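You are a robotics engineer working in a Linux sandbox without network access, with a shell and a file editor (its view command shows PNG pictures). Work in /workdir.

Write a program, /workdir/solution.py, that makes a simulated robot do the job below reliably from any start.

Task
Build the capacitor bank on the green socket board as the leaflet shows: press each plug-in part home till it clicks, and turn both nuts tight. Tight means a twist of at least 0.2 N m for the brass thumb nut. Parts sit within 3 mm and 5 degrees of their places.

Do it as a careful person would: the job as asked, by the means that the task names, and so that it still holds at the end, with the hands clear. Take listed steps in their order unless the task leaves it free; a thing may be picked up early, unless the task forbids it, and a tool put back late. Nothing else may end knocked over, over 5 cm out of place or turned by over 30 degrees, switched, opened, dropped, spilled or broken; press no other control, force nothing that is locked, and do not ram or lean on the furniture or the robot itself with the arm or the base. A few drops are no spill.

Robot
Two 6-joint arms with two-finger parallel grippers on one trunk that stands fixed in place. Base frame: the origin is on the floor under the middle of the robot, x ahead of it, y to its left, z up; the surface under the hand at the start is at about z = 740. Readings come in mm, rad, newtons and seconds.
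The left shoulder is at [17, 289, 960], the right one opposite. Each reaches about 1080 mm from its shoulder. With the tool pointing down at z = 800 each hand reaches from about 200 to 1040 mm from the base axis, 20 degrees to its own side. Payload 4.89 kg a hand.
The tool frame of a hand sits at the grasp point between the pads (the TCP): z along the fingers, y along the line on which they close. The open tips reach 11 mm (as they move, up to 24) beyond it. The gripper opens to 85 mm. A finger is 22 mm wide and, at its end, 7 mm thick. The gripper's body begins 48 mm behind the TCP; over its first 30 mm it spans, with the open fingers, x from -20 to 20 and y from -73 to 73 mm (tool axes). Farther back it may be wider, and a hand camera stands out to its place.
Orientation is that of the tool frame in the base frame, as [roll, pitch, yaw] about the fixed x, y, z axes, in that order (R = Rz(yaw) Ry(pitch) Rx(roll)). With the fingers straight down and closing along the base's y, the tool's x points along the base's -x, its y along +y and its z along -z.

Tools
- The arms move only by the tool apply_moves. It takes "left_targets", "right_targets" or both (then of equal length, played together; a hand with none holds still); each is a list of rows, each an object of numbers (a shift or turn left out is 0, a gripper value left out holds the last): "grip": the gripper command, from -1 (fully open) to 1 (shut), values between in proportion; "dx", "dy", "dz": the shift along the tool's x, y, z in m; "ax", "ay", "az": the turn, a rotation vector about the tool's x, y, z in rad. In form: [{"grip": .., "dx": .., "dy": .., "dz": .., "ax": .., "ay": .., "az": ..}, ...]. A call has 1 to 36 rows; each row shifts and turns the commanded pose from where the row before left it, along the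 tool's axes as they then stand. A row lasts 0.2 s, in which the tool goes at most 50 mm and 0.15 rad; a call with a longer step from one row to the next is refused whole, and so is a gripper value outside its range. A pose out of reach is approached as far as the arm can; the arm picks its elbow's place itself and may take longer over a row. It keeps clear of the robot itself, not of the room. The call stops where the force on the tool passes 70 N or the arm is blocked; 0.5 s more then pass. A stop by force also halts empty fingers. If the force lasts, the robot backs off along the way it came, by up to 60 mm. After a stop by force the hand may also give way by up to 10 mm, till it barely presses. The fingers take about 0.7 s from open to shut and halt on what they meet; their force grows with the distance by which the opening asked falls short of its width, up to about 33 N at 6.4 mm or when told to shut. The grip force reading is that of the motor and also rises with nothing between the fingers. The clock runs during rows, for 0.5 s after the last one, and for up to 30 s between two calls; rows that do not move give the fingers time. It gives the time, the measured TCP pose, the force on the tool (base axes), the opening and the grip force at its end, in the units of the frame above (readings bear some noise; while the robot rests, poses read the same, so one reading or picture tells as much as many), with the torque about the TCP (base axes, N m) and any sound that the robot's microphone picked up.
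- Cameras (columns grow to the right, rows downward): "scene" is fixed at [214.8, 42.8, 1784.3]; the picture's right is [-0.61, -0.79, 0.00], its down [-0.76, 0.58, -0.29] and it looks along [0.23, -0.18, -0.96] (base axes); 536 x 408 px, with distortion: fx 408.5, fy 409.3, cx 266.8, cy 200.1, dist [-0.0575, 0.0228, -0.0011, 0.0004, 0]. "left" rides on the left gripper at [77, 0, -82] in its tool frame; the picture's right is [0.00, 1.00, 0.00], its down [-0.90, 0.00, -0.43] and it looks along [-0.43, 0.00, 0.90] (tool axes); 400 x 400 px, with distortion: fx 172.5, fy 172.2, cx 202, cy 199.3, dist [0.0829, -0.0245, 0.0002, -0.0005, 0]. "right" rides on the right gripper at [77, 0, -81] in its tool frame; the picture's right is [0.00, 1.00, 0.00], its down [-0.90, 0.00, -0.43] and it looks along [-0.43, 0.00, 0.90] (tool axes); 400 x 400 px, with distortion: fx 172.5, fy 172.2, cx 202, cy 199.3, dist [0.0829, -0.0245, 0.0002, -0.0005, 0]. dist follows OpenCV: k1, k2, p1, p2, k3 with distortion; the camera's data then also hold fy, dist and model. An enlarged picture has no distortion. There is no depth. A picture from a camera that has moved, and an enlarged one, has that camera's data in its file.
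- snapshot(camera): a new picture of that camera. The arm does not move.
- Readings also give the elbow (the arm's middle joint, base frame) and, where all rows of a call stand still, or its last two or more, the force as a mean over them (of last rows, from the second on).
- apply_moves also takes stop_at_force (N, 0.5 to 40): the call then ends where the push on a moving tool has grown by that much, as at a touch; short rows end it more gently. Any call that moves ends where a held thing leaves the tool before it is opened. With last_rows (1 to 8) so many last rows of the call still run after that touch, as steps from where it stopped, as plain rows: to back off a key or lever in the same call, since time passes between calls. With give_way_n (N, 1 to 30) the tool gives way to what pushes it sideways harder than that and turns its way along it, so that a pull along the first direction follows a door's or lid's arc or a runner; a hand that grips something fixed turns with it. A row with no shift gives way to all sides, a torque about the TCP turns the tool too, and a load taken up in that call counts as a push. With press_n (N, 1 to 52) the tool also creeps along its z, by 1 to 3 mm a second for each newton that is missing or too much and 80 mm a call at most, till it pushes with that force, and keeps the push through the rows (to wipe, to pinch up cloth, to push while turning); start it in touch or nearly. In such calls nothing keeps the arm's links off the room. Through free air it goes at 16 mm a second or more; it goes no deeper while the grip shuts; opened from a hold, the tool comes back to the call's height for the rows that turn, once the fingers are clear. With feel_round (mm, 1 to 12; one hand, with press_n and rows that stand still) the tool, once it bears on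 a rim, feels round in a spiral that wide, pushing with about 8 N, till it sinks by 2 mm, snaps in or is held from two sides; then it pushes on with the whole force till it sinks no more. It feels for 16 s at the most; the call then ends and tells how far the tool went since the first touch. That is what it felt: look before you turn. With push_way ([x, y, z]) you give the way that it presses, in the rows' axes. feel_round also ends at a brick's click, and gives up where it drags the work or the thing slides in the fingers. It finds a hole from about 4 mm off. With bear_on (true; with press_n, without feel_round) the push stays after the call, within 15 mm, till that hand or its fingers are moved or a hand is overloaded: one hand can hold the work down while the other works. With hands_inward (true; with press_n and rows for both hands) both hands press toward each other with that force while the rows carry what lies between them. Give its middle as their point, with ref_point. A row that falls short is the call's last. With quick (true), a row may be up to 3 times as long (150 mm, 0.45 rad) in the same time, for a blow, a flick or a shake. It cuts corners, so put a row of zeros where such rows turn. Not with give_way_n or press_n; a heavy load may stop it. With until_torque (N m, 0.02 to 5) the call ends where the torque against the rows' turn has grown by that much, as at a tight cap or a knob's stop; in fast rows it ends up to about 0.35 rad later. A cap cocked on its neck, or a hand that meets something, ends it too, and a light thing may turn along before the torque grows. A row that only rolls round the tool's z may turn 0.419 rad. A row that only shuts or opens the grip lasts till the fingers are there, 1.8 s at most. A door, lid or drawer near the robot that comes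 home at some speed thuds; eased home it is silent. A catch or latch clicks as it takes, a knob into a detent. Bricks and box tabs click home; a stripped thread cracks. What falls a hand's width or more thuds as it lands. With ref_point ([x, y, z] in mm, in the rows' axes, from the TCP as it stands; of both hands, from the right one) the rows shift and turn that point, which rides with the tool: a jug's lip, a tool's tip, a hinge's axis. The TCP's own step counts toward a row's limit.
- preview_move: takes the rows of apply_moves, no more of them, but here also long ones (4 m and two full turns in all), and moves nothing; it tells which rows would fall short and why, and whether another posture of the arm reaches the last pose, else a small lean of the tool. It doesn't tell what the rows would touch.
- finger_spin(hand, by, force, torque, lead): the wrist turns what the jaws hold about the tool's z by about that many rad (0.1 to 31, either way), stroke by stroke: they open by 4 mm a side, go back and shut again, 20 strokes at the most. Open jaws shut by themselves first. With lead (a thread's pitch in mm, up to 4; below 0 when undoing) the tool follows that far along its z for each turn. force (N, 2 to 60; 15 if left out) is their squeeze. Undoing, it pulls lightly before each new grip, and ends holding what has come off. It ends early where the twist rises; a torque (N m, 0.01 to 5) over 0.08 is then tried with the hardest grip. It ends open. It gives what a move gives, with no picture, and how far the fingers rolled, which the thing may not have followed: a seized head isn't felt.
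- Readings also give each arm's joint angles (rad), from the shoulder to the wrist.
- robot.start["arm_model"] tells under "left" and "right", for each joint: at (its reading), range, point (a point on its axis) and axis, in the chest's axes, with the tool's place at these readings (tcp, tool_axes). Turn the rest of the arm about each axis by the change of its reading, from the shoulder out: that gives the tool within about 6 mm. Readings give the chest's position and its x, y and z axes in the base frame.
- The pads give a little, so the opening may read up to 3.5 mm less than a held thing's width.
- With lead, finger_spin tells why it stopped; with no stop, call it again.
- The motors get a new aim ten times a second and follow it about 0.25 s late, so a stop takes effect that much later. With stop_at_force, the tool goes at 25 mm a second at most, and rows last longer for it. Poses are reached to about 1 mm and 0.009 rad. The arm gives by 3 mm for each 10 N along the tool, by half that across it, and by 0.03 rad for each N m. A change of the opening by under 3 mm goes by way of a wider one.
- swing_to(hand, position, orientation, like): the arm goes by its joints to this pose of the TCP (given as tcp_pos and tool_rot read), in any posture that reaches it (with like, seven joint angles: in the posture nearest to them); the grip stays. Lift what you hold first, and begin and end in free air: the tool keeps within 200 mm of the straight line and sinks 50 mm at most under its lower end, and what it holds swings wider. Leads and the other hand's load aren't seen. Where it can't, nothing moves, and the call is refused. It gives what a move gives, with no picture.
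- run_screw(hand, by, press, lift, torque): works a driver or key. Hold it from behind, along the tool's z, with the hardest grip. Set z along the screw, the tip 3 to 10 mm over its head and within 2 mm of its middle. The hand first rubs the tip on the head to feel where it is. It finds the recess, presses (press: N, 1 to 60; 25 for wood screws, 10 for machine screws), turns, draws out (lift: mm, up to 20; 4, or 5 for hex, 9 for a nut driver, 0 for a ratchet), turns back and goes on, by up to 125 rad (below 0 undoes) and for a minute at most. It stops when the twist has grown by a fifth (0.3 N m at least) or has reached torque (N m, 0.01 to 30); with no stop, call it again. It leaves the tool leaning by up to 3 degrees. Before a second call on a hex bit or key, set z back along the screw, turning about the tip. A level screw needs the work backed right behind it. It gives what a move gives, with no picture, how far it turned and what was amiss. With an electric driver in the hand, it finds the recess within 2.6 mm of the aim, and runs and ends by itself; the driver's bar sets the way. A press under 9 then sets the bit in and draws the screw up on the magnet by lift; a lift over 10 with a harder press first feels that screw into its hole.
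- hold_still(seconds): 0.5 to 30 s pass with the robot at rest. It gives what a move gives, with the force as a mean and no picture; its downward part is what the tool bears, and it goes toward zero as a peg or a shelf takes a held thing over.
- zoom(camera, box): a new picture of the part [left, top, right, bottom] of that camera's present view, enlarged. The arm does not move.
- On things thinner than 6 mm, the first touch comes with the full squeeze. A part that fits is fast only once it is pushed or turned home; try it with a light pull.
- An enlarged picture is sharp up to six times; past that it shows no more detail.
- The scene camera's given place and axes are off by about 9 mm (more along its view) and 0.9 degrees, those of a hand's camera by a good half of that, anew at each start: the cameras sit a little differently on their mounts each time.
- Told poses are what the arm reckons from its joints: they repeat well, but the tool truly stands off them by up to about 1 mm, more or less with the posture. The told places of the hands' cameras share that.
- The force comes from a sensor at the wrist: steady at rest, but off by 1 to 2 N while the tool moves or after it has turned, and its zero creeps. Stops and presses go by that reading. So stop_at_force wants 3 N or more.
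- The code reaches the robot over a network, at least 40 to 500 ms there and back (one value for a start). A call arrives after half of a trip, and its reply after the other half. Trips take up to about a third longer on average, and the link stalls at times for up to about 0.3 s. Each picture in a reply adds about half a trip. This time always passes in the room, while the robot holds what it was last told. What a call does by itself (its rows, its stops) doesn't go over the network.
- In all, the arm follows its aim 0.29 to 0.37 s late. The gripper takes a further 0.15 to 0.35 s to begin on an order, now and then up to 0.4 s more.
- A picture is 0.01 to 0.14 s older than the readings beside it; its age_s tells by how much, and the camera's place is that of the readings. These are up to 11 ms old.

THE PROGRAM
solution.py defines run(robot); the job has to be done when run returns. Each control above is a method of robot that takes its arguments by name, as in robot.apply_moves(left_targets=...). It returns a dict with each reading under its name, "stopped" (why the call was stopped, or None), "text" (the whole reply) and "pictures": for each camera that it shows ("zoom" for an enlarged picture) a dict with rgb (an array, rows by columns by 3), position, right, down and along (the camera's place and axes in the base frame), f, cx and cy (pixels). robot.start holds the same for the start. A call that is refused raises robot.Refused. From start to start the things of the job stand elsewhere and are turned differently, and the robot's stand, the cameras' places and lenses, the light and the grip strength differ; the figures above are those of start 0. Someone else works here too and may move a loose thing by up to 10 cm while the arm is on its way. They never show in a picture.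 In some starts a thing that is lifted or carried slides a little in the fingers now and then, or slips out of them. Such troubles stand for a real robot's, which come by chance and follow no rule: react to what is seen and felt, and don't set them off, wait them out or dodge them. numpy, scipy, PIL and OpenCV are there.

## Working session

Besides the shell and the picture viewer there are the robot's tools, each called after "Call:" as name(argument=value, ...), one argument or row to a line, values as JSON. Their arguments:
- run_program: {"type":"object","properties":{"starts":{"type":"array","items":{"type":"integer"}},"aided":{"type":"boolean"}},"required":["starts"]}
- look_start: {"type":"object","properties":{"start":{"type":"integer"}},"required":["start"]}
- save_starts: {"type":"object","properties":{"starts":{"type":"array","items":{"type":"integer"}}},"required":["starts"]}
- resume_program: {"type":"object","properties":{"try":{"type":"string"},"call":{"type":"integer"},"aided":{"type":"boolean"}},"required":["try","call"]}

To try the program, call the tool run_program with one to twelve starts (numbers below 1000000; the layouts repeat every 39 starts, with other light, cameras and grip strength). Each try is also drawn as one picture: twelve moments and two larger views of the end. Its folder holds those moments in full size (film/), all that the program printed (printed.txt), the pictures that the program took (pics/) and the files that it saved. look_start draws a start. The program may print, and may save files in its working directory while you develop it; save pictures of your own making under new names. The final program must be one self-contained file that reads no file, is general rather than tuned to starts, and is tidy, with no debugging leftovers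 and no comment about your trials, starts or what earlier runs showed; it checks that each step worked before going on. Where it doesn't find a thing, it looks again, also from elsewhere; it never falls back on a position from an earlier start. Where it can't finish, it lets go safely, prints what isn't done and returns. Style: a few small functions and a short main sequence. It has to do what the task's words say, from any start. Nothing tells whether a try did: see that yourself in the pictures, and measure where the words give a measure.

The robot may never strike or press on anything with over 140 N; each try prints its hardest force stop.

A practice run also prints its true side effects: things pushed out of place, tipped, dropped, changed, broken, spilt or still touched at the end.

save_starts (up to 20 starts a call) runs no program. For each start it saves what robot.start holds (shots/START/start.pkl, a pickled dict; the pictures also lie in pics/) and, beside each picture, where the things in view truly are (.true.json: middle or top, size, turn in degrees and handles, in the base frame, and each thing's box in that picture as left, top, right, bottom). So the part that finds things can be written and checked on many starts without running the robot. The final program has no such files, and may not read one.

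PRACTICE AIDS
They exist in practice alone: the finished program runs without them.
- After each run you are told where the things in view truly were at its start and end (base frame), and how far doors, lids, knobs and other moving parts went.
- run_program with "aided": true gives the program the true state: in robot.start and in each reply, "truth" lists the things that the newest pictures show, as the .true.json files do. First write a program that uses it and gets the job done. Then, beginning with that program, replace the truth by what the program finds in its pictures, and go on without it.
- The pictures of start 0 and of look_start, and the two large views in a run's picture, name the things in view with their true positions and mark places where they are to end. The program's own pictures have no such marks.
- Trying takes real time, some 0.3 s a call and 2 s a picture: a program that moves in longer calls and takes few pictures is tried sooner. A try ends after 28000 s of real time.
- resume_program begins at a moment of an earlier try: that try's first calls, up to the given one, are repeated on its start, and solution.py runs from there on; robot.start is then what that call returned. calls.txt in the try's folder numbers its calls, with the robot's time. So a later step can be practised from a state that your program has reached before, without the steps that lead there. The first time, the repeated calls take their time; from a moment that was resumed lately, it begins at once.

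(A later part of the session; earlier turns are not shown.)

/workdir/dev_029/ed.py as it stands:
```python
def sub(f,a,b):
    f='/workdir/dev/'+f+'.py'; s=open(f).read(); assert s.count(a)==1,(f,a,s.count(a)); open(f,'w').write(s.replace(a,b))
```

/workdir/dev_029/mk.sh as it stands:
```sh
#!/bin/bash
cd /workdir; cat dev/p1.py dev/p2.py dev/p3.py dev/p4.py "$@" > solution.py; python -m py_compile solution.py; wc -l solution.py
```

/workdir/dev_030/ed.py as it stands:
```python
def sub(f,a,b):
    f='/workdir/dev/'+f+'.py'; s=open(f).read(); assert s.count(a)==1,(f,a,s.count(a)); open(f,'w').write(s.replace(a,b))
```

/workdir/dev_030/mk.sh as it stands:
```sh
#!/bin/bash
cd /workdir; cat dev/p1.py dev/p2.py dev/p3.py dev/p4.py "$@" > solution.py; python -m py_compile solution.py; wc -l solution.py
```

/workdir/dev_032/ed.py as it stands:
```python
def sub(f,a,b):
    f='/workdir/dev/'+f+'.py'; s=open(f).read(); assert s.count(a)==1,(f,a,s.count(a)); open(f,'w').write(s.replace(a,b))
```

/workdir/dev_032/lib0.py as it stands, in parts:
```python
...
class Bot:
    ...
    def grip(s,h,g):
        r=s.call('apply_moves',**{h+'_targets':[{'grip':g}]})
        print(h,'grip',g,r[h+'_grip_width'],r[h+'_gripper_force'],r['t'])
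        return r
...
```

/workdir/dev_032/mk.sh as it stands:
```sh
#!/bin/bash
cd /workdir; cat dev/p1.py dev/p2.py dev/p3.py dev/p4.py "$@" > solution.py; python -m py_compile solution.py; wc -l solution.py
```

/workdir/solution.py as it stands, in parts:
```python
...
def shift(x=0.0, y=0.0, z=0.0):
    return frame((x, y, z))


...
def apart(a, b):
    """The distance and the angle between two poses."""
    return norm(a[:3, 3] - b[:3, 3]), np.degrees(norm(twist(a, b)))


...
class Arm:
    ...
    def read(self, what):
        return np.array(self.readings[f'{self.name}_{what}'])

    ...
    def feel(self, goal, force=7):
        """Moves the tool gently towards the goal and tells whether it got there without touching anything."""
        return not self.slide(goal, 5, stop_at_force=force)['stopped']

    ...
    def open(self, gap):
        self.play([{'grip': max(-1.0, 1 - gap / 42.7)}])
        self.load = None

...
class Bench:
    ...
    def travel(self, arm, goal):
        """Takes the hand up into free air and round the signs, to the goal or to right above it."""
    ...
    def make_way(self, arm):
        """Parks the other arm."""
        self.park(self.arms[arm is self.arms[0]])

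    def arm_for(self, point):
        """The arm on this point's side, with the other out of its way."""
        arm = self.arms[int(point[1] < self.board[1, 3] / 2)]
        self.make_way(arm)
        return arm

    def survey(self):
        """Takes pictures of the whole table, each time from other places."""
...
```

Call:
resume_program(
  try="033_start37388",
  call=353,
  aided=true,
)

```text
start 37388: the program ran to its end; ended at 1777 s after 565 calls; force stops 0; side effects: none; picture: runs/039_start37388/film.png
truly, at the start (base frame, mm): red clamp bar middle [538.0, 50.0, 755.0], turned -96.0 degrees; yellow tank capacitor middle [418.0, 227.0, 750.0], turned -150.0 degrees; yellow tank capacitor middle [476.0, 3.0, 750.0], turned -58.0 degrees; yellow tank capacitor middle [748.0, 39.0, 750.0], turned 67.0 degrees; yellow tank capacitor middle [702.0, 331.0, 767.0], turned -88.0 degrees; yellow tank capacitor middle [762.0, 108.0, 750.0], turned -66.0 degrees; yellow tank capacitor middle [422.0, 139.0, 750.0], turned -111.0 degrees; blue current sensor middle [537.0, -110.0, 748.0], turned -130.0 degrees; white bleeder resistor middle [411.0, -61.0, 753.0], turned -148.0 degrees; brass thumb nut middle [525.0, -176.0, 749.0], turned 126.0 degrees; brass thumb nut middle [768.0, -302.0, 749.0], turned -97.0 degrees; antistatic pad middle [595.0, 258.0, 747.0], turned -90.0 degrees; bar rest middle [538.0, 50.0, 745.0], turned -96.0 degrees; antistatic pad middle [704.0, 281.0, 747.0], turned -88.0 degrees; socket board middle [650.0, 30.0, 778.0], turned -90.0 degrees; yellow patch lead middle [576.0, -414.0, 743.0]
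truly, at the end (base frame, mm): red clamp bar middle [670.0, 29.0, 800.0], turned 90.0 degrees; yellow tank capacitor middle [670.0, -40.0, 774.0], turned 90.0 degrees; yellow tank capacitor middle [670.0, -12.0, 774.0], turned 90.0 degrees; yellow tank capacitor middle [670.0, 44.0, 774.0], turned -90.0 degrees; yellow tank capacitor middle [669.0, 72.0, 774.0], turned -90.0 degrees; yellow tank capacitor middle [669.0, 16.0, 775.0], turned -90.0 degrees; yellow tank capacitor middle [670.0, 100.0, 774.0], turned -90.0 degrees; blue current sensor middle [612.0, 82.0, 776.0], turned 90.0 degrees; white bleeder resistor middle [612.0, -22.0, 767.0], turned -90.0 degrees; brass thumb nut middle [528.0, -175.0, 749.0], turned 127.0 degrees; brass thumb nut middle [768.0, -302.0, 749.0], turned -97.0 degrees; yellow patch lead middle [576.0, -414.0, 743.0]; orange patch lead middle [576.0, -532.0, 743.0]; antistatic pad middle [595.0, 258.0, 747.0], turned -90.0 degrees; yellow patch plug middle [690.0, -381.0, 747.0], turned -90.0 degrees; yellow patch plug middle [690.0, -447.0, 747.0], turned -90.0 degrees
```

```bash
cd /workdir; grep -v "plate\|occupant None\|STOCK\|stop_at_force\|TROUBLE\|done " runs/039*/log.txt | cut -c1-190
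```

```text
  749 #24  rest (array([535.6,  49.6]), '85.7') new [([536.0, 50.0], -94.0)]
  749 #24  inspect clamp bar [579.1  47.8 752.1] 0.98 [([579.0, 48.0, 751.0], 1.0, 'err [-0.4 -0.8  0. ] tilt 34.6/144')]
  771 #32 setback 1 a clamp bar was hemmed in and had to be drawn clear [(' bar', [579.0, 49.0, 751.0], -90.0, 144), ('rest', [536.0, 50.0, 745.0], -94.0, 0)]
  784 #44  rest (array([529.4,  49.8]), '89.6') new []
  784 #44  inspect clamp bar [560.6  48.2 751. ] 1.00 [([565.0, 48.0, 745.0], 0.99, '')]
  806 #51 setback 2 a clamp bar was hemmed in and had to be drawn clear []
  817 #62  rest (array([512. ,  50.2]), '89.7') new [([512.0, 50.0], -90.0)]
  817 #62  inspect clamp bar [547.4  47.9 744.5] 0.99 [([548.0, 49.0, 745.0], 0.99, 'err [ 0.2 -0.3  0.1] tilt 0.0/180')]
  817 #62 PICK clamp bar [548.2  48.7 745.1] sc 0.99 l w22 lean0.0 u0.0 d3.0 a132 tilt 0 play 5 c4.0 -> direct
  830 #66   pick_up ag 1.00 moved [0. 0. 0.] 0.1 err [ 0.3 -0.3  0.1] tilt 0.1/180
  838 #70 RECOVERED w22 lean0.0 u0.0 d3.0 a132
  842 #73 DROPPED share 0.83
  842 #73 setback 3 dropped [(' bar', [548.0, 49.0, 745.0], -90.0, 180), ('rest', [512.0, 50.0, 745.0], -90.0, 0)]
  887 #103  rest (array([512.9,  50.2]), '89.7') new [([512.0, 50.0], -90.0)]
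  887 #103  inspect clamp bar [636.6  27.2 763.9] 0.80 [([634.0, 27.0, 761.0], 0.95, 'err [-2.2 -0.7 -0.7] tilt 0.0/152')]
  911 #110 setback 2 a clamp bar was hemmed in and had to be drawn clear [(' bar', [636.0, 28.0, 762.0], -90.0, 152), ('rest', [512.0, 50.0, 745.0], -90.0, 0)]
  928 #123  rest (array([513.,  51.]), '89.6') new [([512.0, 50.0], -90.0)]
  928 #123  inspect clamp bar [633.7 -12.7 761.3] 0.95 [([635.0, 15.0, 762.0], 0.94, 'err [-0.1 -0.7  0.1] tilt 25.1/153')]
  928 #123 PICK clamp bar [634.9  15.3 762.1] sc 0.94 r w22 lean0.0 u103.0 d0.0 a88 tilt 25 play 5 c14.2 -> aside
  944 #128   pick_up ag 0.89 moved [-0.  -0.1 -0.2] 0.2 err [-0.1 -0.8 -0.1] tilt 25.1/153
  954 #132 setback 3 the clamp bar needs a better grip [(' bar', [635.0, 16.0, 762.0], -90.0, 153), ('rest', [512.0, 50.0, 745.0], -90.0, 0)]
 1000 #152  rest (array([512.5,  50.5]), '90.3') new []
 1000 #152  inspect clamp bar [ 435.2 -151.4  745. ] 1.00 [([436.0, -153.0, 746.0], 0.78, '')]
 1000 #152 PICK clamp bar [ 436.  -152.7  746.2] sc 0.78 r w22 lean0.0 u0.0 d3.0 a132 tilt 0 play 7 c3.5 -> direct
 1016 #157   pick_up ag 1.00 moved [ 0.1  0.1 -0.3] 0.3 
 1024 #161 RECOVERED w22 lean0.0 u0.0 d3.0 a132
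 1029 #164 DROPPED share 0.95
 1029 #164 setback 4 dropped []
 1091 #205 setback 2 no clamp bar could be lifted [(' bar', [624.0, 60.0, 781.0], 77.0, 88), ('rest', [512.0, 50.0, 745.0], -90.0, 0)]
 1129 #228 setback 3 no clamp bar could be lifted [(' bar', [624.0, 60.0, 781.0], 77.0, 88), ('rest', [512.0, 50.0, 745.0], -90.0, 0)]
 1165 #252 setback 4 no clamp bar could be lifted [(' bar', [624.0, 60.0, 781.0], 77.0, 88)]
 1189 #263  rest (array([512.7,  49.9]), '89.6') new [([512.0, 50.0], -90.0)]
 1189 #263  inspect clamp bar [623.7  58.9 783.1] 0.85 [([623.0, 56.0, 779.0], 0.93, 'err [-0.9 -4.  -2.1] tilt 87.5/88')]
 1189 #263 PICK clamp bar [623.1  56.  778.9] sc 0.93 l w10 lean90.0 u-40.0 d3.0 a264 tilt 9 play 7 c6.2 -> w22 lean0.0 u0.0 d3.0 a132
 1204 #267   pick_up ag 0.71 moved [-0.1  0.2  0.3] 0.0 err [-1.  -3.8 -1.8] tilt 87.5/88
 1221 #277  measure l 2 w10 lean90.0 u-43.4 d5.6 a352 moved [-3.4  0.  -2.6] 2.1 ag 0.98 gap 9.9 err [-0.8 -0.1 -0.5] tilt 45.0/45
 1234 #284  measure r 2 w22 lean0.1 u0.1 d2.7 a132 moved [ 0.1 -0.   0.3] -0.1 ag 0.99 gap 22.0 err [ 0.6 -0.5  0.4] tilt 44.9/45
 1241 #286 RECOVERED w22 lean0.1 u0.1 d2.7 a132
 1249 #290 DROPPED share 0.94
 1249 #290 setback 5 dropped [(' bar', [434.0, 1.0, 897.0], -1.0, 45), ('rest', [512.0, 50.0, 745.0], -90.0, 0)]
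 1309 #330 setback 2 no clamp bar could be lifted [(' bar', [634.0, 22.0, 764.0], -89.0, 90), ('rest', [512.0, 50.0, 745.0], -90.0, 0)]
 1335 #343  rest (array([512.1,  50.1]), '89.7') new [([512.0, 50.0], -90.0)]
 1335 #343  inspect clamp bar [635.1  21.2 765.6] 0.78 [([634.0, 22.0, 765.0], 0.89, 'err [-0.2 -0.1  0.6] tilt 90.0/90')]
 1360 #351 setback 3 a clamp bar was hemmed in and had to be drawn clear [(' bar', [634.0, 22.0, 764.0], -89.0, 90), ('rest', [512.0, 50.0, 745.0], -90.0, 0)]
 1375 #363  rest (array([512.1,  50.1]), '89.7') kept [([512.0, 50.0], -90.0)]
 1375 #363  inspect clamp bar [634.6 -18.1 764.6] 0.89 [([635.0, -18.0, 764.0], 0.75, 'err [-0.2 -0.4 -0.3] tilt 90.0/90')]
 1375 #363 PICK clamp bar [634.8 -18.4 763.7] sc 0.75 r w10 lean90.0 u103.0 d10.0 a396 tilt 0 play 7 c8.2 -> w22 lean0.0 u0.0 d3.0 a132
 1393 #368   pick_up ag 1.00 moved [-0.   0.   0.3] 0.5 err [-0.3 -0.4 -0.1] tilt 89.9/90
 1416 #378  measure r 2 w10 lean90.0 u103.0 d9.9 a440 moved [ 0.  -0.   0.1] -0.1 ag 0.98 gap 9.9 err [ 0.6 -0.9 -0.1] tilt 24.9/25
 1429 #385  measure l 2 w22 lean0.1 u0.2 d2.9 a132 moved [0.2 0.1 0.1] 0.1 ag 1.00 gap 22.0 err [-0.9  0.1 -0.1] tilt 24.4/25
 1436 #387 RECOVERED w22 lean0.1 u0.2 d2.9 a132
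 1444 #391 DROPPED share 1.13
 1444 #391 setback 4 dropped [(' bar', [431.0, 0.0, 1070.0], 0.0, 25), ('rest', [512.0, 50.0, 745.0], -90.0, 0)]
 1489 #419  rest (array([512.1,  50.1]), '89.7') kept []
 1489 #419  inspect clamp bar [787.5  31.5 747.1] 0.98 [([787.0, 32.0, 746.0], 1.0, 'err [ 0.2 -0.3  0.8] tilt 0.0/0')]
 1510 #426 setback 2 a clamp bar was hemmed in and had to be drawn clear [(' bar', [787.0, 32.0, 745.0], 87.0, 0)]
 1520 #436  rest (array([512.1,  50.1]), '89.7') kept [([512.0, 50.0], -90.0)]
 1520 #436  inspect clamp bar [769.2  32.6 745.8] 1.00 [([770.0, 33.0, 745.0], 1.0, 'err [-0.6 -1.   0.4] tilt 0.0/0')]
 1520 #436 PICK clamp bar [770.4  33.  745.4] sc 1.00 l w22 lean0.0 u0.0 d3.0 a132 tilt 0 play 7 c3.5 -> direct
 1534 #440   pick_up ag 1.00 moved [-0.   0.1  0.1] 0.1 err [-0.7 -0.9  0.5] tilt 0.1/0
 1542 #444 RECOVERED w22 lean0.0 u0.0 d3.0 a132
 1548 #447 DROPPED share 0.80
 1548 #447 setback 3 dropped [(' bar', [771.0, 34.0, 745.0], 87.0, 0), ('rest', [512.0, 50.0, 745.0], -90.0, 0)]
 1594 #476  rest (array([512.2,  50.4]), '89.6') new [([512.0, 50.0], -90.0)]
 1594 #476  inspect clamp bar [633.9  48.3 763.5] 0.73 [([633.0, 49.0, 762.0], 0.95, 'err [-0.7 -0.5  0.3] tilt 0.0/151')]
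 1594 #476 PICK clamp bar [633.3  49.5 762.3] sc 0.95 l w22 lean0.0 u-103.0 d3.0 a132 tilt 0 play 3.5 c13.1 -> aside
 1608 #480   pick_up ag 0.63 moved [ 0.2  0.  -0.1] 0.2 err [-0.5 -0.5  0.2] tilt 0.1/151
 1618 #484 setback 2 the clamp bar needs a better grip [(' bar', [634.0, 50.0, 762.0], 90.0, 151), ('rest', [512.0, 50.0, 745.0], -90.0, 0)]
 1629 #488   CALL apply_moves l {} stop: None heard: thud tcp [433.3, -250.1, 1008.3] F [0.1, -0.1, -0.6] gap 36.4 []
 1648 #502  inspect clamp bar [ 433.3 -147.2  745. ] 1.00 []
 1667 #518 setback 3 no clamp bar could be lifted [(' bar', [499.0, -147.0, 751.0], -75.0, 90), ('rest', [512.0, 50.0, 745.0], -90.0, 0)]
 1696 #531  rest (array([512.2,  50.4]), '89.6') kept []
 1696 #531  inspect clamp bar [ 499.3 -147.3  751.8] 0.80 [([499.0, -147.0, 751.0], 0.8, 'err [ 0.3 -0.2  0.3] tilt 90.0/90')]
 1696 #531 PICK clamp bar [ 499.3 -147.2  751.3] sc 0.80 r w10 lean90.0 u-40.0 d7.0 a352 tilt 0 play 7 c5.7 -> w22 lean0.0 u0.0 d3.0 a132
 1714 #536   pick_up ag 1.00 moved [-0.1  0.1  0.1] 0.2 err [ 0.1 -0.1  0.5] tilt 89.8/90
 1735 #546  measure r 2 w10 lean90.0 u-40.0 d6.8 a352 moved [ 0.  -0.   0.2] -0.1 ag 1.00 gap 9.9 err [-0.1 -1.3  0.1] tilt 25.4/26
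 1746 #553  measure l 2 w22 lean0.0 u-0.1 d2.9 a132 moved [-0.1  0.1  0.1] -0.0 ag 0.99 gap 22.0 err [ 0.2  0.2 -0.3] tilt 25.4/25
 1758 #558  measure l 1 w22 lean0.1 u-0.2 d2.9 a132 moved [-0.  0. -0.] -0.0 ag 1.00 gap 22.0 err [ 0.5 -0.1  0.4] tilt 0.3/0
 1768 #560   CALL apply_moves l {'press_n': 9, 'feel_round': 3} stop: it sank and bears again, or is held from two sides; the comm heard: None tcp [669.3, 29.7, 821.7] F [-0.6, 1.3, 0.1] gap
 1768 #560  set_in True at [ 0.3 -1.7  0.5]
 1772 #563   let_go ag 0.87 moved [ 0.4 -0.1  0.7] 0.8 err [-0.3  1.7  0.7] tilt 0.7/0
 1776 #565 END real 1169 rss 610
```

```bash
cd /workdir; awk '$1>=940 && $1<=1000 || $1>=1605 && $1<=1650' runs/039*/log.txt | grep -v STOCK | cut -c1-260; sed -n '480,492p' runs/039*/calls.txt | cut -c1-220; tail -3 runs/039*/calls.txt | cut -c1-200
```

```text
  944 #128   pick_up ag 0.89 moved [-0.  -0.1 -0.2] 0.2 err [-0.1 -0.8 -0.1] tilt 25.1/153
  954 #132 TROUBLE in attempt the clamp bar needs a better grip gaps [84, 22]
  954 #132 setback 3 the clamp bar needs a better grip [(' bar', [635.0, 16.0, 762.0], -90.0, 153), ('rest', [512.0, 50.0, 745.0], -90.0, 0)]
  976 #137   CALL apply_moves r {'stop_at_force': 4} stop: the force on the tool changed by as much as was asked; the c heard: None tcp [435.8, -49.3, 769.0] F [-0.3, 1.2, 1.1] gap 22.0 []
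  980 #139  done lay_aside
  984 #142  plate [649.9  29.7] 0.93 yaw 0.16 []
  993 #147  occupant None
 1000 #152  rest (array([512.5,  50.5]), '90.3') new []
 1000 #152  inspect clamp bar [ 435.2 -151.4  745. ] 1.00 [([436.0, -153.0, 746.0], 0.78, '')]
 1000 #152 PICK clamp bar [ 436.  -152.7  746.2] sc 0.78 r w22 lean0.0 u0.0 d3.0 a132 tilt 0 play 7 c3.5 -> direct
 1608 #480   pick_up ag 0.63 moved [ 0.2  0.  -0.1] 0.2 err [-0.5 -0.5  0.2] tilt 0.1/151
 1618 #484 TROUBLE in attempt the clamp bar needs a better grip gaps [24, 85]
 1618 #484 setback 2 the clamp bar needs a better grip [(' bar', [634.0, 50.0, 762.0], 90.0, 151), ('rest', [512.0, 50.0, 745.0], -90.0, 0)]
 1628 #487   CALL apply_moves l {'stop_at_force': 4} stop: the force on the tool changed by as much as was asked (hand  heard: None tcp [433.9, -251.5, 1008.2] F [0.7, 0.0, -0.4] gap 23.9 []
 1629 #488   CALL apply_moves l {} stop: None heard: thud tcp [433.3, -250.1, 1008.3] F [0.1, -0.1, -0.6] gap 36.4 []
 1629 #488  done lay_aside
 1635 #492  plate [649.5  29.4] 0.93 yaw 0.19 [([650.0, 30.0], -90.0)]
 1640 #497  occupant None
 1648 #502  inspect clamp bar [ 433.3 -147.2  745. ] 1.00 []
480 943.9 s apply_moves
481 944.1 s zoom
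482 947.0 s apply_moves
483 948.4 s apply_moves
484 950.1 s apply_moves
485 954.0 s apply_moves
486 955.0 s apply_moves
487 956.4 s apply_moves
488 961.9 s apply_moves
489 970.0 s apply_moves
490 976.2 s apply_moves
491 977.7 s apply_moves
492 979.8 s apply_moves
916 1771.8 s zoom
917 1773.2 s apply_moves
918 1776.5 s apply_moves
```

```bash
cd /workdir; cat > /tmp/e.py <<'EOF'
exec(open('/workdir/dev/ed.py').read())
sub('p4', '''        self.make_way(arm)
        self.travel(arm, pose @ grip.pose)
        arm.feel(shift(z=-5) @ pose @ grip.pose, 4)
''', '''        down = shift(z=-5) @ pose @ grip.pose
        self.make_way(arm)
        self.travel(arm, down)
        for _ in range(3):   # a touch far above the table is no reason to let go
            if apart(arm.tool, down)[0] > 25:
                arm.feel(down, 4)
''')
EOF
python /tmp/e.py; dev/mk.sh; awk 'length>120{print FILENAME": "FNR}' solution.py; python -m pyflakes solution.py 2>&1 | head; python - <<'EOF'
import ast,re,collections
s=open('/workdir/solution.py').read(); t=ast.parse(s)
names=[n.name for n in ast.walk(t) if isinstance(n,(ast.FunctionDef,ast.ClassDef))]+[x.id for n in t.body if isinstance(n,ast.Assign) for x in n.targets if isinstance(x,ast.Name)]
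print([n for n in set(names) if len(re.findall(r'\b'+n+r'\b',s))<2])
print([ (39*k+l, l) for k,l in zip(range(1200,2000,31),(4,5,6,9,11,15,21,23,27,31,32,35))])
EOF
cp solution.py dev/final_040.py; mkdir -p dev_040; cp dev/p?.py dev_040/; sed -n '/def free_places/,/def empty_hands/p' solution.py
```

```text
1541 solution.py
python3.13: No module named pyflakes
[]
[(46804, 4), (48014, 5), (49224, 6), (50436, 9), (51647, 11), (52860, 15), (54075, 21), (55286, 23), (56499, 27), (57712, 31), (58922, 32), (60134, 35)]
    def free_places(self, kind, level, near):
        """For several headings, the best bare spot for a part in front of the board, as (merit, pose)."""
        middle = self.board[:2, 3]
        plan = Plan(self.views, 'table', middle + (-280, -330), middle + (-50, 300), TABLE)
        things = self.fixed + [part.thing for part in self.loose]
        bare = (plan.values > 0.5) & ~within(plan.points + (0, 0, 6), things, 0)
        room = ndimage.distance_transform_edt(np.pad(ndimage.binary_closing(bare), 1))[1:-1, 1:-1] * plan.CELL
        for yaw in range(0, 360, 45):
            lying = turn('z', yaw) @ level
            end = lying[:2, 0] * max(0, kind.size[0] / 2 - 30) / plan.CELL
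            least = np.min([ndimage.shift(room, end * share, order=0) for share in np.linspace(-1, 1, 7)], axis=0)
            merits = np.minimum(least, 75) - norm(plan.points[..., :2] - near[:2], axis=2) / 40
            cell = np.unravel_index(merits.argmax(), merits.shape)
            yield merits[cell], kind.resting(lying, *plan.points[cell][:2])

    def lay_aside(self, arm):
        """Sets the part that a hand holds down on a bare spot."""
        kind, grip = arm.load.kind, arm.load
        places = [(5 * merit - apart(pose @ grip.pose, DOWN)[1], pose)
                  for merit, pose in self.free_places(kind, levelled(kind, DOWN @ inv(grip.pose)), arm.tool[:3, 3])
                  if arm.reaches(pose @ grip.pose, shift(z=110) @ pose @ grip.pose)]
        if not places:
            raise Trouble(f'there is no place for the {kind.name}')
        _, pose = max(places, key=lambda place: place[0])
        down = shift(z=-5) @ pose @ grip.pose
        self.make_way(arm)
        self.travel(arm, down)
        for _ in range(3):   # a touch far above the table is no reason to let go
            if apart(arm.tool, down)[0] > 25:
                arm.feel(down, 4)
        arm.open(grip.width + 14)
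        self.loose.append(Part(kind, pose, 1.0))
        arm.move(arm.aloft(arm.tool), 20)

    def empty_hands(self):
```

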